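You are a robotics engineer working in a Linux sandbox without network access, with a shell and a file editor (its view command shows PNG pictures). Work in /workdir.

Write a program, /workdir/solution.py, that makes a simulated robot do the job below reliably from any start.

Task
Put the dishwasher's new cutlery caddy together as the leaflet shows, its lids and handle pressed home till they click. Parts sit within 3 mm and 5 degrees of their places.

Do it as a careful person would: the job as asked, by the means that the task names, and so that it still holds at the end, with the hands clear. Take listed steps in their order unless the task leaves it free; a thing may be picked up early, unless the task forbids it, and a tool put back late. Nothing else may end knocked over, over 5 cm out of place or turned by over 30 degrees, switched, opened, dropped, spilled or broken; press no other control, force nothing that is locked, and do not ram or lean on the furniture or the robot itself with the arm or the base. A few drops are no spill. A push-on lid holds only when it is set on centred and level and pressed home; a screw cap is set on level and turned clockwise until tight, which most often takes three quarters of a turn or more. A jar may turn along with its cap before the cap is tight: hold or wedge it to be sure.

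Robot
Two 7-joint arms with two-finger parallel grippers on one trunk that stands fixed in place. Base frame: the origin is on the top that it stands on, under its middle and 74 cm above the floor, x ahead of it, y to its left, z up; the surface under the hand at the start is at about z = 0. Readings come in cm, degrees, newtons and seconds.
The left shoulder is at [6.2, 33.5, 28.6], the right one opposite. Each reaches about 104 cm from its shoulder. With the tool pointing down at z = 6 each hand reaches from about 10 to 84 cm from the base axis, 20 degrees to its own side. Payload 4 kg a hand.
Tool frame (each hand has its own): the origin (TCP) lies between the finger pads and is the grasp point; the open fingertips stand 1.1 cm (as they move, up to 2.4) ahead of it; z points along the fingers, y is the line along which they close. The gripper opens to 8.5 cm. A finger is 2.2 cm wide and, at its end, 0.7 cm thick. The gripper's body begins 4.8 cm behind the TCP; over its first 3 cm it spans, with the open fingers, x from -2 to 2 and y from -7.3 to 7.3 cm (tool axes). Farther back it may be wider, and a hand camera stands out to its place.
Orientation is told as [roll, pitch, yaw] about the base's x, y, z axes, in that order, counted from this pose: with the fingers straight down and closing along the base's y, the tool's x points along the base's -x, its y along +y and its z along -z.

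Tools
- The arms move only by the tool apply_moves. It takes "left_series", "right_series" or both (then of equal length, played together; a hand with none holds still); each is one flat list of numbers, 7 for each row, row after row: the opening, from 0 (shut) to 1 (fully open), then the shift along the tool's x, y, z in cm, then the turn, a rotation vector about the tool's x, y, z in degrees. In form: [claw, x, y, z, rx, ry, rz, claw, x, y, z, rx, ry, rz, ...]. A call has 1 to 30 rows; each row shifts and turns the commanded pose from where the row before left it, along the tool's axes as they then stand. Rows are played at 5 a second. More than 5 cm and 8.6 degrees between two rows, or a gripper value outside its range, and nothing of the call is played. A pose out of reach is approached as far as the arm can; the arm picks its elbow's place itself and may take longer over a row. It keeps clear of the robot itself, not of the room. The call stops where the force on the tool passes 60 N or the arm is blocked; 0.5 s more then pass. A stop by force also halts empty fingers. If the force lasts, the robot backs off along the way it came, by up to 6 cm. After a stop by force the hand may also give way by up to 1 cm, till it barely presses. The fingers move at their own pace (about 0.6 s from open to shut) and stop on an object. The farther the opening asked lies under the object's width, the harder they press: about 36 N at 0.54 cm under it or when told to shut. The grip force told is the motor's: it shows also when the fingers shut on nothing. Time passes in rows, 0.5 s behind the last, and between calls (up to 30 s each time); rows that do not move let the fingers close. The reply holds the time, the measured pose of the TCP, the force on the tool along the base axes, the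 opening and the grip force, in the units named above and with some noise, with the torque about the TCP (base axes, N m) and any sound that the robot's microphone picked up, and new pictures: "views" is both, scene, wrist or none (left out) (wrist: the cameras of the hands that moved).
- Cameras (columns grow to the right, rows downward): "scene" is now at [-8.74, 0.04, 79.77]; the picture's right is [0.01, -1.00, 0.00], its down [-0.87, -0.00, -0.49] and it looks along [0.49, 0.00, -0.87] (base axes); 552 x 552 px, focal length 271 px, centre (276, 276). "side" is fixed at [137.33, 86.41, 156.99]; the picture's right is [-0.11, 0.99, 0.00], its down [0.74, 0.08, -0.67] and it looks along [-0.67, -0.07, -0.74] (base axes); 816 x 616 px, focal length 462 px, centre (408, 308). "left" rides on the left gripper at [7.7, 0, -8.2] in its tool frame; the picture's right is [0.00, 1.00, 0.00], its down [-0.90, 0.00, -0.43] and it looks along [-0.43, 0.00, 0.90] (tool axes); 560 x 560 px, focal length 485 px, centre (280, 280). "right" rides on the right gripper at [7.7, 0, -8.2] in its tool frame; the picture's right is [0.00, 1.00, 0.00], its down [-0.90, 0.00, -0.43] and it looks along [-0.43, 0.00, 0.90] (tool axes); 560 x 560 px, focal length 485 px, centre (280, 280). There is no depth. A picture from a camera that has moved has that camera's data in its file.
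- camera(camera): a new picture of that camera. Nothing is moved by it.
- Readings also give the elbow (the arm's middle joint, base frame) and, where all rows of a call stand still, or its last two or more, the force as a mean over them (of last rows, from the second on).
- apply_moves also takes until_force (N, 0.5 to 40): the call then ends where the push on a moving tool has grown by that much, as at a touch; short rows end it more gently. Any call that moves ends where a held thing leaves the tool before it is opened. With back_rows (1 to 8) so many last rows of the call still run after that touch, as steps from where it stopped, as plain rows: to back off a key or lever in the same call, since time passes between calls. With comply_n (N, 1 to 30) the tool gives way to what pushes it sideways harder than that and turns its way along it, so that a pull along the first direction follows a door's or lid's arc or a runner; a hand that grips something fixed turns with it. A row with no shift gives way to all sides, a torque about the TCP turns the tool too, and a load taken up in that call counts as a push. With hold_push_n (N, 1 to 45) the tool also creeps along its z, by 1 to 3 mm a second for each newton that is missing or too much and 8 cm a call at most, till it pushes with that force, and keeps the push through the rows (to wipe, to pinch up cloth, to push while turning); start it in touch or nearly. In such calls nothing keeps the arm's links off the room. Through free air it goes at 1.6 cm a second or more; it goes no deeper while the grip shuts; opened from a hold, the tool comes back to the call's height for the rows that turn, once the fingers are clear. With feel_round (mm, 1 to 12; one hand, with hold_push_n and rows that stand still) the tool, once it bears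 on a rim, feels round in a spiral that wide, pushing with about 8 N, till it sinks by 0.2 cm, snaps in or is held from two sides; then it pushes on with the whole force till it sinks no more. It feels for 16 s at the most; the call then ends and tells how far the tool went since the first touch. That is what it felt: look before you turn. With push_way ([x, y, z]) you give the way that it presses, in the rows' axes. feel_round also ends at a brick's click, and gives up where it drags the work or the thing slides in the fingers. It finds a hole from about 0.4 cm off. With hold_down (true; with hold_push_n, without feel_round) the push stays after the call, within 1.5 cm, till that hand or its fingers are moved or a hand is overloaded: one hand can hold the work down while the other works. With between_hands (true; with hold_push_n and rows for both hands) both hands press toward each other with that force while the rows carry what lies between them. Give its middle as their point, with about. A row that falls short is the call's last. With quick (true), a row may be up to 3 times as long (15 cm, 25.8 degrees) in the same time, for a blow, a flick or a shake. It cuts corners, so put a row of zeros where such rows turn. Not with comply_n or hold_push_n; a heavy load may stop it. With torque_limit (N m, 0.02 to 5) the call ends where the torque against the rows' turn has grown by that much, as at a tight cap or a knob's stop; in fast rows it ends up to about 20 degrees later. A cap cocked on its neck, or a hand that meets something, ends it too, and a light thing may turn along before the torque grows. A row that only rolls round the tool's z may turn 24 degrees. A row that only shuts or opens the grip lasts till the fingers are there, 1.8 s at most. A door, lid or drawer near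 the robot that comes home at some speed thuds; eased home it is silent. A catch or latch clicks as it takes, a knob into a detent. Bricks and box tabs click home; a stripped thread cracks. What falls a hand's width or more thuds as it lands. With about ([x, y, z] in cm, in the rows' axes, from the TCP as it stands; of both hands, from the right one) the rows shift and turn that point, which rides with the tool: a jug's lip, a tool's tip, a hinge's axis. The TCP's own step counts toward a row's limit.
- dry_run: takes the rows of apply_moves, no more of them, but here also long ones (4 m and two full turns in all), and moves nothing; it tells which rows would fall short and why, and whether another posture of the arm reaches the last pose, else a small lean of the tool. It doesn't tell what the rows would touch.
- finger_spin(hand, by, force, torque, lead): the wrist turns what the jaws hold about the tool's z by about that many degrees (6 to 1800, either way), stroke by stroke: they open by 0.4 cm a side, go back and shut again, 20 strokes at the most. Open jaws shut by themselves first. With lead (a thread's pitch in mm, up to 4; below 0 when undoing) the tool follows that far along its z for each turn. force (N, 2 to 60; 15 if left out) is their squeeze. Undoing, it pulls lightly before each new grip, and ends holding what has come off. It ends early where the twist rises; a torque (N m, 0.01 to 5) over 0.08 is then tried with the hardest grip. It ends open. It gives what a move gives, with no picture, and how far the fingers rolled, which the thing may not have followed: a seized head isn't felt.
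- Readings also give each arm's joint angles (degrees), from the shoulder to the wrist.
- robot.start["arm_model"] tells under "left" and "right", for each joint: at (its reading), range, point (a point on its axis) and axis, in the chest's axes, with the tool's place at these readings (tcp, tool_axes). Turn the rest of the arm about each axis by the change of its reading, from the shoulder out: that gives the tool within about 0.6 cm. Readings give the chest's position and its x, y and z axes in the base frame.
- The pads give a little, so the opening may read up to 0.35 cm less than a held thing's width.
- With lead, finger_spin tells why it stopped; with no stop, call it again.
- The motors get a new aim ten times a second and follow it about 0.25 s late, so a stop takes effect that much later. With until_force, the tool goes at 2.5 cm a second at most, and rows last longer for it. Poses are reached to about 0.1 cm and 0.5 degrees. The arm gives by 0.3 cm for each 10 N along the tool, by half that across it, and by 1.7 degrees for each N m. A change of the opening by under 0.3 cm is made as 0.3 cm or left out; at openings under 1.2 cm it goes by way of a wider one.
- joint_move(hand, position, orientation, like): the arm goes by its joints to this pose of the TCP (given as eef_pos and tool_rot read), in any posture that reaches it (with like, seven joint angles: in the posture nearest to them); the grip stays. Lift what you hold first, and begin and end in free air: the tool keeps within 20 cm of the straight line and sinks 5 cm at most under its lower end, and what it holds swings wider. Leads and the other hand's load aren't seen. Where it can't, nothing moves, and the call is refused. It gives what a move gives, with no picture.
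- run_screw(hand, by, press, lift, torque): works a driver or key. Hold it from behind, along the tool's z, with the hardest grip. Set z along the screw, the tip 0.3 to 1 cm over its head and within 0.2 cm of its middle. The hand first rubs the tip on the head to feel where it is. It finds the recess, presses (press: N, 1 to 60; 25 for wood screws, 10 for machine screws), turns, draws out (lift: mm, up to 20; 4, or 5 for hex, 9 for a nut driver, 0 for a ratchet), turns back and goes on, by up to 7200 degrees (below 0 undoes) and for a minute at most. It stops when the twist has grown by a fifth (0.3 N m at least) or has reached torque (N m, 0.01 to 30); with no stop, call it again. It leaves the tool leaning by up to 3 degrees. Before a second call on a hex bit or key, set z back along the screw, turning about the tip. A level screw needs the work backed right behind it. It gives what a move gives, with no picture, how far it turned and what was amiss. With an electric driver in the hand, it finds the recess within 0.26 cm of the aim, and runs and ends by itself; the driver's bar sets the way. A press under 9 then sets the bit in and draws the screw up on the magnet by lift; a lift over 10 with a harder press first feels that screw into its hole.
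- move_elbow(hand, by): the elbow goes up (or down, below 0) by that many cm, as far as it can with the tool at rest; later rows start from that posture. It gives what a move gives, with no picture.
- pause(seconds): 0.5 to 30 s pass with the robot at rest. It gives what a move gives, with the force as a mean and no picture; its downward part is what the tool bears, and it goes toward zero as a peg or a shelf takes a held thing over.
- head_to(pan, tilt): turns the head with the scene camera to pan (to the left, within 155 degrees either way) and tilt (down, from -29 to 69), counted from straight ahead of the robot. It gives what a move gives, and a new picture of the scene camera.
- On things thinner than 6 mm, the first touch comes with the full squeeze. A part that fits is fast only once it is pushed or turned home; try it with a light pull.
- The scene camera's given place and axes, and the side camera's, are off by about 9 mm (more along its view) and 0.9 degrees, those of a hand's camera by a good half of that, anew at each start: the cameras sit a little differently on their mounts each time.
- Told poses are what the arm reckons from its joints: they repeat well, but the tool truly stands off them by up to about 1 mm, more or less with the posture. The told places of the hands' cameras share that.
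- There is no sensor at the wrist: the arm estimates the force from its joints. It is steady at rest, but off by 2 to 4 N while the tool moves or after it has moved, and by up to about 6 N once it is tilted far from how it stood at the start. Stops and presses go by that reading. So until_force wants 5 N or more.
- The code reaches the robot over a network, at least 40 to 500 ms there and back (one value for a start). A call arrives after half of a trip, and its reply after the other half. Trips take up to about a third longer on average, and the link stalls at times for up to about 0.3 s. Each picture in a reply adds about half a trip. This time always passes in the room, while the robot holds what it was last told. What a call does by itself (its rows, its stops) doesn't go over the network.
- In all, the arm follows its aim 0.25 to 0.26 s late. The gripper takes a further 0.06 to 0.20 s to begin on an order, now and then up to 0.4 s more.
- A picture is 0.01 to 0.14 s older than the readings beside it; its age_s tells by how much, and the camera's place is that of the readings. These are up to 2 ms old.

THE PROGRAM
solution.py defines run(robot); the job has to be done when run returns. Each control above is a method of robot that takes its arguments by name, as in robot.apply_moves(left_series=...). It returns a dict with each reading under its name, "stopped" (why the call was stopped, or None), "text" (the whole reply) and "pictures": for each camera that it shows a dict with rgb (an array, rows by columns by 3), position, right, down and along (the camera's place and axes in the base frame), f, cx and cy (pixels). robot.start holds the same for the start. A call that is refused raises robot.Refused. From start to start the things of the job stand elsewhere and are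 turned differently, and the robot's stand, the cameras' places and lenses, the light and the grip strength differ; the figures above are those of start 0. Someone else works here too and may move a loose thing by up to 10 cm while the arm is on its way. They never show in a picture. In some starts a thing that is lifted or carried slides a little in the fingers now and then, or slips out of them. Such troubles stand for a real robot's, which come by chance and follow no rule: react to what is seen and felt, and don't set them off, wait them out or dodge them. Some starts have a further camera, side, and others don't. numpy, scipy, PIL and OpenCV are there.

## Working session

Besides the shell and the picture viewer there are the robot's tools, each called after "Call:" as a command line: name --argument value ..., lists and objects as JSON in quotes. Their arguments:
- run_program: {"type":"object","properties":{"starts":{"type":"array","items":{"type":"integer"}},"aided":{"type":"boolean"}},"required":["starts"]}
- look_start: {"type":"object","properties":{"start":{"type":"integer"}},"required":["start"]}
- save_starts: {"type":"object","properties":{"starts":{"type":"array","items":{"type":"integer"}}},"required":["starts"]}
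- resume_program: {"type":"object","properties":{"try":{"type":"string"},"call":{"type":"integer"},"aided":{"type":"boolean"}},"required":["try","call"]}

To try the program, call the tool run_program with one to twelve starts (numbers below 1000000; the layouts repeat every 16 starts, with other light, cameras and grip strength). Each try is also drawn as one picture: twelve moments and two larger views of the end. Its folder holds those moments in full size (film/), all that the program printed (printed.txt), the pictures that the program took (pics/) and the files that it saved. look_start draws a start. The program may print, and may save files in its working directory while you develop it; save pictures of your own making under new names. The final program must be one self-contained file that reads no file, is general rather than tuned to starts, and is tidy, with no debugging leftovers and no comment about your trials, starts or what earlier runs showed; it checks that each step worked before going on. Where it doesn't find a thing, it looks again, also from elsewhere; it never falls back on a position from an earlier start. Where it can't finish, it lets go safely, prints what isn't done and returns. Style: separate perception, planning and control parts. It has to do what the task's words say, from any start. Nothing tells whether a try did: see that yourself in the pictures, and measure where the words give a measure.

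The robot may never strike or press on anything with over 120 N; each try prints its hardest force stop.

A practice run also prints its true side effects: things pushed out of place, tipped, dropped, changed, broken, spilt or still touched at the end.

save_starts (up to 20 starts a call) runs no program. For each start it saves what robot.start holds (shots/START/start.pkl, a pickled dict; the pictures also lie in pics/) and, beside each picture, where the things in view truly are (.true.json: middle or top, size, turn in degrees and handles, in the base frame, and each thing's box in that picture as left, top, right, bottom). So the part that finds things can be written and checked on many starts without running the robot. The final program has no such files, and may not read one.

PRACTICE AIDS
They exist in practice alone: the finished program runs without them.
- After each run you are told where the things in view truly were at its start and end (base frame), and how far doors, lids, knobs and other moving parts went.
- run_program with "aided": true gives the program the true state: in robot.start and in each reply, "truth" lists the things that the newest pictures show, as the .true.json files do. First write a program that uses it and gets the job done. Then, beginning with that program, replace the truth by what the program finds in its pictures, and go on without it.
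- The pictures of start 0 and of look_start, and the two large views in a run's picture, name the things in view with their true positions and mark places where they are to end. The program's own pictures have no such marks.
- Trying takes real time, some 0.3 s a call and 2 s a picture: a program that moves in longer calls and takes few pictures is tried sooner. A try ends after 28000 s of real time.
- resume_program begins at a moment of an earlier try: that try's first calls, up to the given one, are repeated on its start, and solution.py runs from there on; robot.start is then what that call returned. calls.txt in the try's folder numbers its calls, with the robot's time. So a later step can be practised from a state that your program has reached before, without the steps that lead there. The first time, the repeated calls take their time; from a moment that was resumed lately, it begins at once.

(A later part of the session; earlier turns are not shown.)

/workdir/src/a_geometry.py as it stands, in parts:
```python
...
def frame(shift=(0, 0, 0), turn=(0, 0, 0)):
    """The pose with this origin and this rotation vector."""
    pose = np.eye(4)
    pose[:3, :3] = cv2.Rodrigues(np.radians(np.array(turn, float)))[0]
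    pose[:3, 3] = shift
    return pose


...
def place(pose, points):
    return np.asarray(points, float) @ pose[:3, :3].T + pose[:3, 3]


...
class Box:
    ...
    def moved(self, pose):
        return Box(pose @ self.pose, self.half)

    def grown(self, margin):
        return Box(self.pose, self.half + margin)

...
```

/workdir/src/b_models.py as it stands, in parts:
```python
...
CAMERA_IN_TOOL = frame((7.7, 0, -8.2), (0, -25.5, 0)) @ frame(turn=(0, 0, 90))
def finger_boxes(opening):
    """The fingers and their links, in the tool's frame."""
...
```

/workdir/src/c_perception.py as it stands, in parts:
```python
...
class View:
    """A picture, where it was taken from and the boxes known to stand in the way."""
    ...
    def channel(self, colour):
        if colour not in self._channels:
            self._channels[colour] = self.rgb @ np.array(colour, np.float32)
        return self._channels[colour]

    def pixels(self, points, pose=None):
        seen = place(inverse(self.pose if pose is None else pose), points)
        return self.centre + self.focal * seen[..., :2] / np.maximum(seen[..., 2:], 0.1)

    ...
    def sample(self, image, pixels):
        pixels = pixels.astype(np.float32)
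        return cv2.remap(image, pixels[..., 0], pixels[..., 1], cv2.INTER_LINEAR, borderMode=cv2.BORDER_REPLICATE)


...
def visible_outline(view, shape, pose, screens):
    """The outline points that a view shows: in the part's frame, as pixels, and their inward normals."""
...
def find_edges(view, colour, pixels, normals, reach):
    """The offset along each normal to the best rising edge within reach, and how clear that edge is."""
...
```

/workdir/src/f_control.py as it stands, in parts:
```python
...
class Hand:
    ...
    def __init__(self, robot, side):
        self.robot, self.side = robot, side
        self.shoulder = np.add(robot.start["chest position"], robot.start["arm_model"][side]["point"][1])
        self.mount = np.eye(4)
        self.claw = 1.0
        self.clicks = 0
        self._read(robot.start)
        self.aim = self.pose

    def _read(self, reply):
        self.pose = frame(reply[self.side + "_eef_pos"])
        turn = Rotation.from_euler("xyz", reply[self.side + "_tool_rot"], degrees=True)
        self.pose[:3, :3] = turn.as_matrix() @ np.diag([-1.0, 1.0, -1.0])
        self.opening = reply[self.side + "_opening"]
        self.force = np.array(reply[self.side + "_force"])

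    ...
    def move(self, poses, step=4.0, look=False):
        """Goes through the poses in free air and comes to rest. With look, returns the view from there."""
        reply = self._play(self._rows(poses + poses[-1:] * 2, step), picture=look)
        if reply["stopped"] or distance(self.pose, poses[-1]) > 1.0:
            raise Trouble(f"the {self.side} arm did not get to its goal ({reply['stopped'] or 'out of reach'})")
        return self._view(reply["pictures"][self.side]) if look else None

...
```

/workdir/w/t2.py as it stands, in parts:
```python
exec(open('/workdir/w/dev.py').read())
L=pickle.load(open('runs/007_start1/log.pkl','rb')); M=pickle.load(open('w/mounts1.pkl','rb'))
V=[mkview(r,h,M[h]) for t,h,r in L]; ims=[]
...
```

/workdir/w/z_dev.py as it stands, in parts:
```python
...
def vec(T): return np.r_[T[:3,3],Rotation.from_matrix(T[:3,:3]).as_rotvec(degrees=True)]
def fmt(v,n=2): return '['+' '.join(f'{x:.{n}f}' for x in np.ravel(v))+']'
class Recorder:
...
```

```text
                                   ~~~~~~^^^^^^^^^^^^^^^^^^^^^^^^^^^^^^^^^^^^^^^^^^^^^^^^^^^^^^^^^^^^^^^^^^^^^^^^^^^^^^^^^^^^^^^^^^^^^^^^^^^^^^^^^^^^^^^^^^^^^^^^^^^^^^^^^^^^
  File "solution.py", line 580, in move
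    raise Trouble(f"the {self.side} arm did not get to its goal ({reply['stopped'] or 'out of reach'})")
<run_path>.Trouble: the left arm did not get to its goal (out of reach)

start 8: the program ran to its end; ended at 65 s after 17 calls; force stops 0; side effects: none; picture: runs/010_start8/film.png
truly, at the start (base frame, cm): long divider middle [37.8, -28.0, 5.3], turned -90.0 degrees; cross divider middle [26.5, -28.8, 5.3], turned -90.0 degrees; cross divider middle [26.5, -19.3, 5.3], turned -90.0 degrees; cross divider middle [26.5, -37.8, 5.3], turned -90.0 degrees; blue grid lid middle [31.8, 38.6, 2.0], turned -78.0 degrees; blue grid lid middle [20.1, 36.4, 2.0], turned 6.0 degrees; blue grid lid middle [40.2, 37.6, 2.0], turned -170.0 degrees; blue grid lid middle [35.0, 20.9, 2.0], turned -117.0 degrees; orange grid lid middle [22.7, 2.5, 2.0], turned -90.0 degrees; orange grid lid middle [25.4, -11.8, 2.0], turned 81.0 degrees; caddy handle middle [45.0, -26.0, 5.9], turned -90.0 degrees; caddy leaflet middle [60.1, 8.1, 13.3], turned -90.0 degrees; cutlery caddy shell middle [36.0, 0.0, 5.6], turned -90.0 degrees; brown parts board middle [33.5, 0.0, 1.5], turned -90.0 degrees
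truly, at the end (base frame, cm): long divider middle [37.8, -28.0, 5.3], turned -90.0 degrees; cross divider middle [26.5, -28.8, 5.3], turned -90.0 degrees; cross divider middle [26.5, -19.3, 5.3], turned -90.0 degrees; cross divider middle [26.5, -37.8, 5.3], turned -90.0 degrees; blue grid lid middle [31.8, 38.6, 2.0], turned -78.0 degrees; blue grid lid middle [20.1, 36.4, 2.0], turned 6.0 degrees; blue grid lid middle [40.2, 37.6, 2.0], turned -170.0 degrees; blue grid lid middle [35.0, 20.9, 2.0], turned -117.0 degrees; orange grid lid middle [22.7, 2.5, 2.0], turned -90.0 degrees; orange grid lid middle [25.4, -11.8, 2.0], turned 81.0 degrees; caddy handle middle [45.0, -26.0, 5.9], turned -90.0 degrees; teal t-shirt middle [31.1, -56.7, 3.2], its own corners (two of the hem, then the upper outer ends) [[31.5, -64.6, 0.1], [30.7, -57.4, 0.1], [40.9, -51.8, 0.1], [23.4, -62.2, 0.1]], the middle of its top edge [33.3, -48.3, 0.5], 21% lying open
   #2 t=8.1 survey l [31.34 36.46 36.22] rot[-0.1, 25.5, 46.2] F[0.7 -0.3 -0.7] o=8.52
[-51.2, 11.2, -36.8, 91.8, -7.0, 100.8, 147.4] -153.76275803471987
   #3 t=11.0 survey l [30.36 9.75 36.27] rot[0.1, 25.5, -3.0] F[0.9 0.1 0.0] o=8.52
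[-0.9, 27.2, -54.3, 77.8, 2.5, 102.6, 129.7] -150.04011653713212
   #4 t=13.5 cal l [39.24 -0.20 30.61] rot[0.2, 25.2, -2.9] F[1.2 -0.9 0.1] o=8.52
[16.8, 45.8, -48.3, 55.6, 12.2, 105.4, 125.3] -146.36161196405226
   #5 t=17.4 cal l [34.41 -3.66 30.46] rot[0.1, 5.1, 66.9] F[-0.1 0.2 0.8] o=8.52
[27.3, 23.5, -32.9, 81.5, 8.5, 75.7, 53.5] -63.67104839023084
   #6 t=20.9 cal l [41.57 -6.21 29.07] rot[-0.2, -8.2, 131.8] F[0.5 -0.2 0.4] o=8.52
[41.5, 39.0, -14.1, 55.1, 8.3, 95.0, -4.8] -0.03188085323301948
   #7 t=24.4 cal l [39.76 1.09 30.49] rot[-0.1, 5.2, -163.1] F[0.6 -0.1 0.4] o=8.52
[46.1, 20.1, -0.4, 82.3, 5.1, 75.4, -64.6] 63.737801788925424
   #8 t=28.2 cal l [35.80 -3.28 30.63] rot[0.0, 25.0, -93.0] F[1.2 0.5 -0.3] o=8.52
[66.3, 38.3, 15.0, 57.7, 6.8, 104.3, -139.3] 146.60669422713886
   #10 t=38.4 survey r [31.38 -36.47 36.27] rot[0.3, 25.5, -46.1] F[0.0 -0.1 0.9] o=8.52
[-54.9, 11.8, -41.5, 91.7, -6.3, 100.7, 146.4] 154.00751535634237
   #11 t=41.3 survey r [30.39 -9.83 36.30] rot[0.0, 25.3, 3.2] F[2.5 1.0 -0.1] o=8.52
[-2.2, 28.1, -57.2, 77.7, 3.8, 102.6, 128.4] 150.3387763276387
   #12 t=43.8 cal r [39.18 0.14 30.63] rot[0.0, 25.0, 3.1] F[1.2 -0.6 -0.5] o=8.52
[16.0, 46.2, -50.6, 56.0, 13.5, 105.2, 124.4] 146.6074747327017
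   #13 t=47.7 cal r [34.43 3.62 30.49] rot[0.1, 5.1, -67.0] F[-0.3 0.0 0.8] o=8.52
[26.0, 23.7, -34.9, 81.7, 9.4, 75.6, 52.7] 63.60338985303892
   #14 t=51.2 cal r [41.52 6.23 29.07] rot[-0.1, -8.1, -132.0] F[1.6 -1.3 -0.5] o=8.52
[40.7, 39.1, -15.8, 55.2, 9.0, 94.9, -5.6] -0.007551912052349508
   #15 t=54.7 cal r [39.75 -1.19 30.57] rot[-0.2, 5.0, 163.1] F[0.1 -0.2 -1.1] o=8.52
[44.7, 19.9, -2.0, 82.5, 5.2, 75.2, -64.7] -63.40431089946192
   #16 t=58.6 cal r [35.79 3.22 30.62] rot[-0.1, 25.2, 93.1] F[0.7 -1.4 -0.6] o=8.52
[65.7, 38.2, 13.5, 57.8, 7.7, 104.3, -139.8] -146.57023112730775
calls 17 real 59 cpu 1

start 9: the program ran to its end; ended at 74 s after 17 calls; force stops 0; side effects: none; picture: runs/010_start9/film.png
truly, at the start (base frame, cm): long divider middle [37.8, -28.0, 5.3], turned -90.0 degrees; cross divider middle [26.5, -28.8, 5.3], turned -90.0 degrees; cross divider middle [26.5, -19.3, 5.3], turned -90.0 degrees; cross divider middle [26.5, -37.8, 5.3], turned -90.0 degrees; blue grid lid middle [32.0, 34.5, 2.0], turned -90.0 degrees; blue grid lid middle [18.6, 38.0, 1.9], turned 82.0 degrees; blue grid lid middle [40.5, 41.5, 1.9], turned 166.0 degrees; blue grid lid middle [40.8, 28.5, 2.0], turned -113.0 degrees; orange grid lid middle [24.5, 10.2, 2.0], turned 134.0 degrees; orange grid lid middle [13.5, -12.2, 1.2], turned 13.0 degrees; caddy handle middle [45.0, -26.0, 5.9], turned -90.0 degrees; cutlery caddy shell middle [36.0, 0.0, 5.6], turned -90.0 degrees; caddy leaflet middle [60.0, -1.3, 13.3], turned -89.0 degrees; brown parts board middle [33.5, 0.0, 1.5], turned -90.0 degrees
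truly, at the end (base frame, cm): long divider middle [37.8, -28.0, 5.3], turned -90.0 degrees; cross divider middle [26.5, -28.8, 5.3], turned -90.0 degrees; cross divider middle [26.5, -19.3, 5.3], turned -90.0 degrees; cross divider middle [26.5, -37.8, 5.3], turned -90.0 degrees; blue grid lid middle [32.0, 34.5, 2.0], turned -90.0 degrees; blue grid lid middle [18.6, 38.0, 1.9], turned 82.0 degrees; blue grid lid middle [40.5, 41.5, 1.9], turned 166.0 degrees; blue grid lid middle [40.8, 28.5, 2.0], turned -113.0 degrees; orange grid lid middle [24.5, 10.2, 2.0], turned 134.0 degrees; orange grid lid middle [13.5, -12.2, 1.2], turned 13.0 degrees; caddy handle middle [45.0, -26.0, 5.9], turned -90.0 degrees; teal t-shirt middle [31.1, -56.7, 3.2], its own corners (two of the hem, then the upper outer ends) [[31.5, -64.6, 0.1], [30.7, -57.4, 0.1], [40.9, -51.8, 0.1], [23.4, -62.2, 0.1]], the middle of its top edge [33.3, -48.3, 0.5], 21% lying open
   #2 t=9.0 survey l [31.40 36.50 36.34] rot[0.0, 25.7, 46.2] F[1.1 1.5 -1.6] o=8.53
[-28.6, 8.9, -9.0, 92.2, -10.1, 102.1, 153.1] -153.8497376031678
   #3 t=12.4 survey l [30.45 9.82 36.33] rot[0.1, 25.6, -3.1] F[1.9 1.5 -0.7] o=8.53
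[10.3, 22.1, -33.2, 77.9, -4.5, 103.2, 139.1] -150.19228090586773
   #4 t=15.6 cal l [39.25 -0.13 30.63] rot[0.2, 25.1, -3.0] F[1.2 1.8 1.4] o=8.53
[22.6, 41.8, -31.4, 56.0, 2.4, 104.5, 133.0] -146.40058505664308
   #5 t=20.0 cal l [34.45 -3.51 30.53] rot[0.0, 5.0, 66.8] F[0.9 0.5 -0.2] o=8.53
[37.9, 21.0, -16.2, 82.0, 1.5, 75.2, 60.0] -63.719352672250636
   #6 t=24.2 cal l [41.59 -6.18 29.08] rot[0.1, -8.3, 131.7] F[0.9 0.0 0.8] o=8.53
[47.4, 38.2, -0.5, 55.4, 0.3, 94.7, 0.5] -0.22357449743282132
   #7 t=28.4 cal l [39.77 1.14 30.53] rot[0.0, 4.8, -163.1] F[-0.4 -0.2 0.8] o=8.53
[56.6, 20.2, 15.3, 82.7, -1.1, 75.3, -58.9] 63.53176613584199
   #8 t=32.8 cal l [35.83 -3.21 30.64] rot[0.1, 24.9, -93.2] F[0.5 -0.6 0.2] o=8.53
[73.0, 39.3, 29.8, 58.4, -0.3, 103.7, -133.1] 146.5129598289069
   #10 t=44.1 survey r [31.35 -36.53 36.25] rot[0.0, 25.4, -46.0] F[0.6 0.3 -1.6] o=8.53
[-21.8, 8.4, -1.0, 92.6, -10.6, 102.0, 154.6] 154.0041974393132
   #11 t=47.7 survey r [30.39 -9.86 36.29] rot[0.1, 25.7, 3.4] F[1.7 1.9 0.1] o=8.53
[14.6, 21.0, -26.3, 78.3, -6.5, 103.3, 142.0] 150.472522045402
   #12 t=50.7 cal r [39.22 0.17 30.62] rot[-0.3, 25.1, 3.1] F[-0.1 1.2 -1.1] o=8.53
[25.1, 40.8, -25.5, 56.1, -0.7, 104.6, 135.5] 146.30811039501793
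   #13 t=55.2 cal r [34.46 3.59 30.44] rot[0.1, 4.7, -66.7] F[-0.2 1.2 -0.6] o=8.53
[41.9, 20.6, -10.7, 82.2, -0.3, 75.2, 61.6] 63.43006511688782
   #14 t=59.2 cal r [41.57 6.17 29.11] rot[0.3, -7.9, -131.7] F[0.7 2.3 -1.2] o=8.53
[50.7, 37.7, 6.3, 56.2, -3.1, 94.2, 2.9] -0.09500817986665311
   #15 t=63.3 cal r [39.71 -1.11 30.46] rot[-0.2, 5.1, 163.3] F[1.6 1.8 -0.9] o=8.53
[60.2, 20.1, 20.2, 83.3, -2.7, 74.8, -57.4] -63.648063524001884
   #16 t=67.7 cal r [35.80 3.21 30.58] rot[-0.2, 25.2, 93.5] F[0.6 1.4 0.5] o=8.53
[75.9, 40.3, 36.3, 58.7, -3.4, 103.7, -130.1] -146.52917283820494
calls 17 real 62 cpu 1

start 11: the program crashed; ended at 14 s after 4 calls; force stops 0; side effects: none; picture: runs/010_start11/film.png
truly, at the start (base frame, cm): long divider middle [37.8, -38.0, 5.3], turned -90.0 degrees; cross divider middle [26.5, -38.8, 5.3], turned -90.0 degrees; cross divider middle [26.5, -29.3, 5.3], turned -90.0 degrees; cross divider middle [26.5, -47.8, 5.3], turned -90.0 degrees; blue grid lid middle [31.3, 28.2, 2.0], turned -16.0 degrees; blue grid lid middle [17.5, 30.4, 1.7], turned 17.0 degrees; blue grid lid middle [42.5, 29.9, 2.0], turned -157.0 degrees; blue grid lid middle [35.5, 9.6, 2.0], turned -117.0 degrees; orange grid lid middle [22.5, 0.8, 2.0], turned -122.0 degrees; orange grid lid middle [25.2, -22.5, 2.0], turned 70.0 degrees; caddy handle middle [45.0, -36.0, 5.9], turned -90.0 degrees; cutlery caddy shell middle [36.0, -10.0, 5.6], turned -90.0 degrees; caddy leaflet middle [59.5, -10.0, 13.3], turned -90.0 degrees; brown parts board middle [33.5, -10.0, 1.5], turned -90.0 degrees
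truly, at the end (base frame, cm): long divider middle [37.8, -38.0, 5.3], turned -90.0 degrees; cross divider middle [26.5, -38.8, 5.3], turned -90.0 degrees; cross divider middle [26.5, -29.3, 5.3], turned -90.0 degrees; cross divider middle [26.5, -47.8, 5.3], turned -90.0 degrees; blue grid lid middle [31.3, 28.2, 2.0], turned -16.0 degrees; blue grid lid middle [17.5, 30.4, 1.7], turned 17.0 degrees; blue grid lid middle [42.5, 29.9, 2.0], turned -157.0 degrees; blue grid lid middle [35.5, 9.6, 2.0], turned -117.0 degrees; orange grid lid middle [22.5, 0.8, 2.0], turned -122.0 degrees; orange grid lid middle [25.2, -22.5, 2.0], turned 70.0 degrees; caddy handle middle [45.0, -36.0, 5.9], turned -90.0 degrees; teal t-shirt middle [31.1, -66.7, 3.2], its own corners (two of the hem, then the upper outer ends) [[31.5, -74.6, 0.1], [30.7, -67.4, 0.1], [40.9, -61.8, 0.1], [23.4, -72.2, 0.1]], the middle of its top edge [33.3, -58.3, 0.5], 21% lying open; cutlery caddy shell middle [36.0, -10.0, 5.6], turned -90.0 degrees; caddy leaflet middle [59.5, -10.0, 13.3], turned -90.0 degrees; brown parts board middle [33.5, -10.0, 1.5], turned -90.0 degrees
   #2 t=8.3 survey l [31.33 36.53 36.29] rot[-0.1, 25.5, 46.2] F[2.6 2.0 0.2] o=8.53
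[-21.6, 8.4, -0.6, 92.7, -10.8, 102.1, 154.7] -154.0821775178623
   #3 t=11.4 survey l [30.40 9.77 36.25] rot[0.0, 25.6, -3.6] F[2.5 1.7 2.1] o=8.53
[15.0, 21.0, -26.0, 78.1, -6.4, 103.3, 142.1] -150.41008437600965
   !! 4 13.5 None {'left hand out of reach, approached as far as the arm can': 'row 6 (row 6: joint 6 at its end (1 is at the shoulder); short by 1.4 cm and 1.0 degrees)'}
calls 4 real 12 cpu 1
Traceback (most recent call last):
  File "solution.py", line 656, in run
    try: (experiment if 'experiment' in globals() else _run)(REC)
         ~~~~~~~~~~~~~~~~~~~~~~~~~~~~~~~~~~~~~~~~~~~~~~~~~~~^^^^^
  File "solution.py", line 672, in experiment
    go(h,viewpoint(h,S,31,turn*s,lean),True); show(h,'cal'); print(robot.last[side+'_joint angles'],wrist_turn(h.shoulder,h.pose))
    ~~^^^^^^^^^^^^^^^^^^^^^^^^^^^^^^^^^^^^^^
  File "solution.py", line 660, in go
    def go(h,T,look=False): return h.move(route(h.shoulder,h.aim,T,hand_boxes(8.5),[Box.spanning((0,48),(-70,70),(-1,15)),Box.spanning((48,80),(-70,70),(-1,24))]),look=look)
                                   ~~~~~~^^^^^^^^^^^^^^^^^^^^^^^^^^^^^^^^^^^^^^^^^^^^^^^^^^^^^^^^^^^^^^^^^^^^^^^^^^^^^^^^^^^^^^^^^^^^^^^^^^^^^^^^^^^^^^^^^^^^^^^^^^^^^^^^^^^^
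  File "solution.py", line 580, in move
    raise Trouble(f"the {self.side} arm did not get to its goal ({reply['stopped'] or 'out of reach'})")
<run_path>.Trouble: the left arm did not get to its goal (out of reach)

start 13: the program crashed; ended at 13 s after 4 calls; force stops 0; side effects: none; picture: runs/010_start13/film.png
truly, at the start (base frame, cm): long divider middle [37.8, -38.0, 5.3], turned -90.0 degrees; cross divider middle [26.5, -38.8, 5.3], turned -90.0 degrees; cross divider middle [26.5, -29.3, 5.3], turned -90.0 degrees; cross divider middle [26.5, -47.8, 5.3], turned -90.0 degrees; blue grid lid middle [30.6, 31.5, 1.9], turned 167.0 degrees; blue grid lid middle [18.2, 30.0, 1.6], turned -107.0 degrees; blue grid lid middle [39.3, 26.4, 2.0], turned -166.0 degrees; blue grid lid middle [34.1, 14.3, 2.0], turned -106.0 degrees; orange grid lid middle [24.8, -6.1, 2.0], turned 87.0 degrees; orange grid lid middle [12.9, -22.0, 1.2], turned -22.0 degrees; caddy handle middle [45.0, -36.0, 5.9], turned -90.0 degrees; caddy leaflet middle [59.5, -10.0, 13.3], turned -90.0 degrees; cutlery caddy shell middle [36.0, -10.0, 5.6], turned -90.0 degrees; brown parts board middle [33.5, -10.0, 1.5], turned -90.0 degrees
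truly, at the end (base frame, cm): long divider middle [37.8, -38.0, 5.3], turned -90.0 degrees; cross divider middle [26.5, -38.8, 5.3], turned -90.0 degrees; cross divider middle [26.5, -29.3, 5.3], turned -90.0 degrees; cross divider middle [26.5, -47.8, 5.3], turned -90.0 degrees; blue grid lid middle [30.6, 31.5, 1.9], turned 167.0 degrees; blue grid lid middle [18.2, 30.0, 1.6], turned -107.0 degrees; blue grid lid middle [39.3, 26.4, 2.0], turned -166.0 degrees; blue grid lid middle [34.1, 14.3, 2.0], turned -106.0 degrees; orange grid lid middle [24.8, -6.1, 2.0], turned 87.0 degrees; orange grid lid middle [12.9, -22.0, 1.2], turned -22.0 degrees; caddy handle middle [45.0, -36.0, 5.9], turned -90.0 degrees; teal t-shirt middle [31.1, -66.7, 3.2], its own corners (two of the hem, then the upper outer ends) [[31.5, -74.6, 0.1], [30.7, -67.4, 0.1], [40.9, -61.8, 0.1], [23.4, -72.2, 0.1]], the middle of its top edge [33.3, -58.3, 0.5], 21% lying open; cutlery caddy shell middle [36.0, -10.0, 5.6], turned -90.0 degrees; caddy leaflet middle [59.5, -10.0, 13.3], turned -90.0 degrees; brown parts board middle [33.5, -10.0, 1.5], turned -90.0 degrees
   #2 t=8.0 survey l [31.37 36.47 36.26] rot[-0.2, 25.6, 46.1] F[0.9 -2.3 -1.0] o=8.52
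[-28.3, 8.7, -8.5, 92.5, -10.2, 101.8, 153.4] -154.06741384857753
   #3 t=10.8 survey l [30.38 9.78 36.27] rot[-0.1, 25.6, -3.4] F[-1.3 0.5 0.0] o=8.52
[10.5, 22.0, -33.0, 78.1, -4.6, 102.9, 139.5] -150.33537235331812
   !! 4 12.7 None {'left hand out of reach, approached as far as the arm can': 'row 6 (row 6: joint 6 at its end (1 is at the shoulder); short by 2.0 cm and 1.0 degrees)'}
calls 4 real 11 cpu 1
Traceback (most recent call last):
  File "solution.py", line 656, in run
    try: (experiment if 'experiment' in globals() else _run)(REC)
         ~~~~~~~~~~~~~~~~~~~~~~~~~~~~~~~~~~~~~~~~~~~~~~~~~~~^^^^^
  File "solution.py", line 672, in experiment
    go(h,viewpoint(h,S,31,turn*s,lean),True); show(h,'cal'); print(robot.last[side+'_joint angles'],wrist_turn(h.shoulder,h.pose))
    ~~^^^^^^^^^^^^^^^^^^^^^^^^^^^^^^^^^^^^^^
  File "solution.py", line 660, in go
    def go(h,T,look=False): return h.move(route(h.shoulder,h.aim,T,hand_boxes(8.5),[Box.spanning((0,48),(-70,70),(-1,15)),Box.spanning((48,80),(-70,70),(-1,24))]),look=look)
                                   ~~~~~~^^^^^^^^^^^^^^^^^^^^^^^^^^^^^^^^^^^^^^^^^^^^^^^^^^^^^^^^^^^^^^^^^^^^^^^^^^^^^^^^^^^^^^^^^^^^^^^^^^^^^^^^^^^^^^^^^^^^^^^^^^^^^^^^^^^^
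  File "solution.py", line 580, in move
    raise Trouble(f"the {self.side} arm did not get to its goal ({reply['stopped'] or 'out of reach'})")
<run_path>.Trouble: the left arm did not get to its goal (out of reach)

start 14: the program crashed; ended at 13 s after 4 calls; force stops 0; side effects: none; picture: runs/010_start14/film.png
truly, at the start (base frame, cm): long divider middle [37.8, -23.0, 5.3], turned -90.0 degrees; cross divider middle [26.5, -23.8, 5.3], turned -90.0 degrees; cross divider middle [26.5, -14.3, 5.3], turned -90.0 degrees; cross divider middle [26.5, -32.8, 5.3], turned -90.0 degrees; blue grid lid middle [32.0, 36.5, 2.0], turned 130.0 degrees; blue grid lid middle [20.5, 44.0, 2.0], turned 41.0 degrees; blue grid lid middle [41.0, 39.5, 2.0], turned -90.0 degrees; blue grid lid middle [34.9, 25.3, 2.0], turned -117.0 degrees; orange grid lid middle [23.2, 10.5, 2.0], turned 149.0 degrees; orange grid lid middle [22.5, -7.8, 2.0], turned -20.0 degrees; caddy handle middle [45.0, -21.0, 5.9], turned -90.0 degrees; cutlery caddy shell middle [36.0, 5.0, 5.6], turned -90.0 degrees; caddy leaflet middle [60.5, -0.9, 13.3], turned -90.0 degrees; brown parts board middle [33.5, 5.0, 1.5], turned -90.0 degrees
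truly, at the end (base frame, cm): long divider middle [37.8, -23.0, 5.3], turned -90.0 degrees; cross divider middle [26.5, -23.8, 5.3], turned -90.0 degrees; cross divider middle [26.5, -14.3, 5.3], turned -90.0 degrees; cross divider middle [26.5, -32.8, 5.3], turned -90.0 degrees; blue grid lid middle [32.0, 36.5, 2.0], turned 130.0 degrees; blue grid lid middle [20.5, 44.0, 2.0], turned 41.0 degrees; blue grid lid middle [41.0, 39.5, 2.0], turned -90.0 degrees; blue grid lid middle [34.9, 25.3, 2.0], turned -117.0 degrees; orange grid lid middle [23.2, 10.5, 2.0], turned 149.0 degrees; orange grid lid middle [22.5, -7.8, 2.0], turned -20.0 degrees; caddy handle middle [45.0, -21.0, 5.9], turned -90.0 degrees; teal t-shirt middle [31.1, -51.7, 3.2], its own corners (two of the hem, then the upper outer ends) [[31.5, -59.6, 0.1], [30.7, -52.4, 0.1], [40.9, -46.8, 0.1], [23.4, -57.2, 0.1]], the middle of its top edge [33.3, -43.3, 0.5], 21% lying open; cutlery caddy shell middle [36.0, 5.0, 5.6], turned -90.0 degrees; brown parts board middle [33.5, 5.0, 1.5], turned -90.0 degrees; caddy leaflet middle [60.5, -0.9, 13.3], turned -90.0 degrees
   #2 t=8.2 survey l [31.23 36.49 36.28] rot[0.0, 25.2, 48.2] F[1.4 -0.7 -0.8] o=8.5
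[98.3, -37.0, 79.4, 94.9, 12.6, 101.4, 109.2] -153.87234386853243
   #3 t=11.1 survey l [30.38 9.79 36.23] rot[0.0, 25.6, -2.7] F[0.9 0.1 -1.5] o=8.5
[166.1, -39.7, 94.5, 80.8, 15.9, 104.8, 111.9] -150.44567158992947
   !! 4 12.9 None {'left hand out of reach, approached as far as the arm can': 'row 4 (row 4: joint 1 at its end (1 is at the shoulder); short by 2.5 cm and 1.0 degrees)'}
calls 4 real 11 cpu 1
Traceback (most recent call last):
  File "solution.py", line 656, in run
    try: (experiment if 'experiment' in globals() else _run)(REC)
         ~~~~~~~~~~~~~~~~~~~~~~~~~~~~~~~~~~~~~~~~~~~~~~~~~~~^^^^^
  File "solution.py", line 672, in experiment
    go(h,viewpoint(h,S,31,turn*s,lean),True); show(h,'cal'); print(robot.last[side+'_joint angles'],wrist_turn(h.shoulder,h.pose))
    ~~^^^^^^^^^^^^^^^^^^^^^^^^^^^^^^^^^^^^^^
  File "solution.py", line 660, in go
    def go(h,T,look=False): return h.move(route(h.shoulder,h.aim,T,hand_boxes(8.5),[Box.spanning((0,48),(-70,70),(-1,15)),Box.spanning((48,80),(-70,70),(-1,24))]),look=look)
                                   ~~~~~~^^^^^^^^^^^^^^^^^^^^^^^^^^^^^^^^^^^^^^^^^^^^^^^^^^^^^^^^^^^^^^^^^^^^^^^^^^^^^^^^^^^^^^^^^^^^^^^^^^^^^^^^^^^^^^^^^^^^^^^^^^^^^^^^^^^^
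  File "solution.py", line 580, in move
    raise Trouble(f"the {self.side} arm did not get to its goal ({reply['stopped'] or 'out of reach'})")
<run_path>.Trouble: the left arm did not get to its goal (out of reach)

start 15: the program ran to its end; ended at 64 s after 17 calls; force stops 0; side effects: none; picture: runs/010_start15/film.png
truly, at the start (base frame, cm): long divider middle [37.8, -28.0, 5.3], turned -90.0 degrees; cross divider middle [26.5, -28.8, 5.3], turned -90.0 degrees; cross divider middle [26.5, -19.3, 5.3], turned -90.0 degrees; cross divider middle [26.5, -37.8, 5.3], turned -90.0 degrees; blue grid lid middle [29.8, 36.7, 2.0], turned -81.0 degrees; blue grid lid middle [16.8, 41.8, 1.6], turned 121.0 degrees; blue grid lid middle [40.5, 35.6, 2.0], turned -135.0 degrees; blue grid lid middle [35.6, 22.9, 2.0], turned 39.0 degrees; orange grid lid middle [24.2, 4.4, 2.0], turned 2.0 degrees; orange grid lid middle [14.1, -14.2, 1.2], turned -72.0 degrees; caddy handle middle [45.0, -26.0, 5.9], turned -90.0 degrees; caddy leaflet middle [59.9, -1.3, 13.3], turned -91.0 degrees; cutlery caddy shell middle [36.0, 0.0, 5.6], turned -90.0 degrees; brown parts board middle [33.5, 0.0, 1.5], turned -90.0 degrees
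truly, at the end (base frame, cm): long divider middle [37.8, -28.0, 5.3], turned -90.0 degrees; cross divider middle [26.5, -28.8, 5.3], turned -90.0 degrees; cross divider middle [26.5, -19.3, 5.3], turned -90.0 degrees; cross divider middle [26.5, -37.8, 5.3], turned -90.0 degrees; blue grid lid middle [29.8, 36.7, 2.0], turned -81.0 degrees; blue grid lid middle [16.8, 41.8, 1.6], turned 121.0 degrees; blue grid lid middle [40.5, 35.6, 2.0], turned -135.0 degrees; blue grid lid middle [35.6, 22.9, 2.0], turned 39.0 degrees; orange grid lid middle [24.2, 4.4, 2.0], turned 2.0 degrees; orange grid lid middle [14.1, -14.2, 1.2], turned -72.0 degrees; caddy handle middle [45.0, -26.0, 5.9], turned -90.0 degrees; teal t-shirt middle [31.1, -56.7, 3.2], its own corners (two of the hem, then the upper outer ends) [[31.5, -64.6, 0.1], [30.7, -57.4, 0.1], [40.9, -51.8, 0.1], [23.4, -62.2, 0.1]], the middle of its top edge [33.3, -48.3, 0.5], 21% lying open
   #2 t=8.1 survey l [31.41 36.48 36.28] rot[0.2, 25.7, 46.0] F[-0.4 -0.1 0.6] o=8.51
[-29.9, 9.0, -10.8, 92.2, -9.8, 101.9, 152.8] -153.7756820159799
   #3 t=11.0 survey l [30.45 9.84 36.30] rot[0.1, 25.6, -3.3] F[1.6 0.6 0.9] o=8.51
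[9.5, 22.4, -34.7, 77.9, -4.0, 103.1, 138.7] -150.33365331624367
   #4 t=13.4 cal l [39.21 -0.18 30.54] rot[0.2, 25.2, -3.1] F[1.0 1.1 0.7] o=8.51
[22.2, 42.1, -32.6, 56.1, 3.1, 104.5, 132.6] -146.42312009625448
   #5 t=17.3 cal l [34.52 -3.64 30.45] rot[0.2, 5.0, 66.8] F[-0.3 2.5 1.6] o=8.51
[36.3, 21.6, -18.7, 81.6, 2.5, 75.5, 59.1] -63.71440475185673
   #6 t=20.8 cal l [41.58 -6.22 29.03] rot[0.2, -8.0, 131.8] F[-0.2 0.9 0.0] o=8.51
[47.3, 38.0, -0.6, 55.9, 0.2, 94.2, 0.4] -0.13081849327170403
   #7 t=24.3 cal l [39.80 1.16 30.47] rot[-0.1, 5.0, -163.2] F[1.2 -1.4 -2.0] o=8.51
[55.3, 20.1, 13.3, 82.7, -0.2, 75.3, -59.6] 63.562513897714695
   #8 t=28.2 cal l [35.89 -3.27 30.61] rot[0.2, 25.3, -93.1] F[2.2 2.5 -1.3] o=8.51
[72.1, 39.5, 27.9, 58.0, 0.8, 104.0, -133.9] 146.7428480692122
   #10 t=38.3 survey r [31.35 -36.52 36.28] rot[-0.1, 25.4, -46.4] F[0.4 -0.7 -0.3] o=8.51
[-61.1, 13.6, -50.5, 91.4, -4.5, 100.5, 143.1] 153.57988631108066
   #11 t=41.2 survey r [30.33 -9.82 36.26] rot[0.2, 25.4, 3.1] F[-2.5 -1.5 -0.7] o=8.51
[-4.5, 29.8, -62.2, 77.9, 5.6, 102.5, 125.7] 150.45401044522407
   #12 t=43.7 cal r [39.16 0.19 30.69] rot[0.2, 25.1, 3.0] F[-2.0 -1.0 0.2] o=8.51
[14.8, 47.3, -54.4, 56.0, 15.6, 105.5, 122.5] 146.66419921337354
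   #13 t=47.6 cal r [34.41 3.64 30.53] rot[0.2, 5.2, -67.1] F[-0.7 -0.5 0.2] o=8.51
[24.1, 24.3, -38.2, 81.6, 11.1, 75.8, 51.1] 63.59517225434743
   #14 t=51.1 cal r [41.54 6.22 29.12] rot[0.3, -8.1, -132.0] F[-0.9 -0.1 -1.1] o=8.51
[39.8, 39.3, -18.4, 55.1, 10.8, 95.1, -6.7] -0.12262183885795253
   #15 t=54.5 cal r [39.68 -1.16 30.50] rot[-0.3, 5.1, 162.8] F[-1.2 1.7 -0.6] o=8.51
[42.9, 19.9, -4.7, 82.7, 6.2, 75.0, -65.9] -63.73491294197237
   #16 t=58.4 cal r [35.75 3.22 30.62] rot[-0.1, 25.2, 93.1] F[-1.8 0.4 -1.8] o=8.51
[64.6, 38.1, 11.1, 57.7, 8.9, 104.5, -140.8] -146.52453200522473
calls 17 real 54 cpu 1
```

```bash
cd /workdir
cat > w/dev.py <<'E'
import glob,pickle,json,sys,time,os
import numpy as np, cv2
from PIL import Image
np.set_printoptions(precision=3,suppress=True,linewidth=170)
exec(compile(''.join(open(f).read() for f in sorted(glob.glob('/workdir/src/*.py'))),'/workdir/w/all.py','exec')); open('/workdir/w/all.py','w').write(''.join(open(f).read() for f in sorted(glob.glob('/workdir/src/*.py'))))
def toolpose(r,h):
    T=frame(r[h+'_eef_pos']); T[:3,:3]=Rotation.from_euler('xyz',r[h+'_tool_rot'],degrees=True).as_matrix()@np.diag([-1.,1,-1]); return T
def vec(T): return np.r_[T[:3,3],Rotation.from_matrix(T[:3,:3]).as_rotvec(degrees=True)]
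def fmt(v,n=2): return '['+' '.join(f'{x:.{n}f}' for x in np.ravel(v))+']'
class Lazy(dict):
    def __missing__(s,k):
        if k=='rgb': return np.array(Image.open(s['file']).convert('RGB'))
        raise KeyError(k)
def load(run):
    """list of (name,kw,reply); pictures get their file"""
    run=glob.glob(f'/workdir/runs/{run}*')[0]; L=pickle.load(open(run+'/log.pkl','rb')); F={}
    for f in sorted(glob.glob(run+'/pics/*.png'),key=lambda f:int(os.path.basename(f).split('_')[0])): F.setdefault(f[:-4].split('_')[-1],[]).append(f)
    for n,k,r in L[::-1]:
        for c in list(r.get('pictures',{})):
            if F.get(c): r['pictures'][c]=Lazy(r['pictures'][c],file=F[c].pop())
    return L
def mkview(r,h=None,mount=np.eye(4)):
    h=h or [c for c in r['pictures'] if c in('left','right')][0]
    if isinstance(mount,dict): mount=mount[h]
    q=r['pictures'][h]; p=dict(q,rgb=q['rgb']); R=np.column_stack([p['right'],p['down'],p['along']])@CAMERA_IN_TOOL[:3,:3].T
    p['position']=np.array(r[h+'_eef_pos'])+R@CAMERA_IN_TOOL[:3,3]
    T=toolpose(r,h); return View(p,mount,[b.grown(.15).moved(T) for b in finger_boxes(r[h+'_opening'])])
def draw(view,items,screens=(),zoom=None,size=500,label=''):
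    im=view.rgb.astype(np.uint8)[...,::-1]
    al=[visible_outline(view,s,p,screens) for s,p in items]
    px=np.vstack([a[1] for a in al]) if al else np.zeros((0,2))
    H=im.shape[0]
    if zoom is None and len(px): lo,hi=px.min(0),px.max(0); c=(lo+hi)/2; w=max((hi-lo).max()*1.15,60)
    elif zoom is None or zoom=='all': c=np.array(im.shape[1::-1])/2; w=im.shape[1]
    else: c=np.array(zoom[:2]); w=zoom[2]
    k=size/w*(-1 if H==560 else 1); M=np.array([[k,0,size/2-k*c[0]],[0,k,size/2-k*c[1]]])
    o=cv2.warpAffine(np.ascontiguousarray(im),M,(size,size),flags=cv2.INTER_CUBIC)
    for (s,p),(pts,pix,n) in zip(items,al):
        off,cl=find_edges(view,s.colour,pix,n,2.5)
        for q,e,c_ in zip(pix,off,cl):
            q=q@M[:,:2].T+M[:,2]; cv2.circle(o,tuple(np.round(q*16).astype(int)),16,(0,255,0) if abs(e)<1 and c_>.4 else (255,0,255),-1,cv2.LINE_AA,4)
    cv2.putText(o,label,(3,14),0,0.45,(0,255,255),1)
    return o
def sheet(ims,cols,out='/workdir/w/a.png'):
    ims=list(ims)
    while len(ims)%cols: ims.append(np.zeros_like(ims[0]))
    cv2.imwrite(out,np.vstack([np.hstack(ims[i:i+cols]) for i in range(0,len(ims),cols)]))
def profile_edges(view,colour,pose,a,b,side,thr=.25):
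    """edges along the line a->b (part frame), averaged over +-side"""
    a,b,side=map(lambda x:np.array(x,float),(a,b,side)); n=int(np.linalg.norm(b-a)/.004); t=np.linspace(0,1,n)
    P=a+t[None,:,None]*(b-a)+np.linspace(-1,1,9)[:,None,None]*side
    pr=view.sample(view.channel(colour),view.pixels(place(pose,P))).mean(0); g=ndimage.gaussian_filter1d(pr,6,order=1)
    k=[i for i in range(1,n-1) if abs(g[i])>thr*abs(g).max() and abs(g[i])>=abs(g[i-1]) and abs(g[i])>abs(g[i+1])]
    ax=np.argmax(abs(b-a)); return ' '.join(f"{(a+t[i]*(b-a))[ax]:.3f}{'^' if g[i]>0 else 'v'}" for i in k)
def rectview(view,pose,eu,ev,ur,vr,size=500,gam=1,grid=.5):
    k=size/(ur[1]-ur[0]); u,v=np.meshgrid(ur[0]+np.arange(size)/k,vr[1]-np.arange(int((vr[1]-vr[0])*k))/k)
    q=view.pixels(place(pose,u[...,None]*np.array(eu)+v[...,None]*np.array(ev))).astype(np.float32)
    im=cv2.remap(view.rgb,q[...,0],q[...,1],cv2.INTER_CUBIC).clip(0,255); im=(255*(im/255)**gam).astype(np.uint8)[...,::-1].copy(); ov=im.copy()
    for a in np.arange(np.ceil(ur[0]/grid)*grid,ur[1],grid):
        x=int(round((a-ur[0])*k)); cv2.line(ov,(x,0),(x,9999),(0,255,255),1); [cv2.putText(i,f'{a:g}',(x+2,12),0,.35,(255,255,0),1) for i in (im,ov)]
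    for a in np.arange(np.ceil(vr[0]/grid)*grid,vr[1],grid):
        y=int(round((vr[1]-a)*k)); cv2.line(ov,(0,y),(9999,y),(0,255,255),1); [cv2.putText(i,f'{a:g}',(2,y-2),0,.35,(255,255,0),1) for i in (im,ov)]
    return cv2.addWeighted(im,.75,ov,.25,0)
E
cat > w/t3.py <<'E'
exec(open('/workdir/w/dev.py').read())
ims=[]
for s in (0,4,8,9,15):
    L=load(f'010_start{s}')
    for i in (2,3,11,10): ims.append(draw(mkview(L[i][2]),[],size=300,label=f'{s}:{i}'))
sheet(ims,4)
E
python3 w/t3.py
```

```text
(no output)
```

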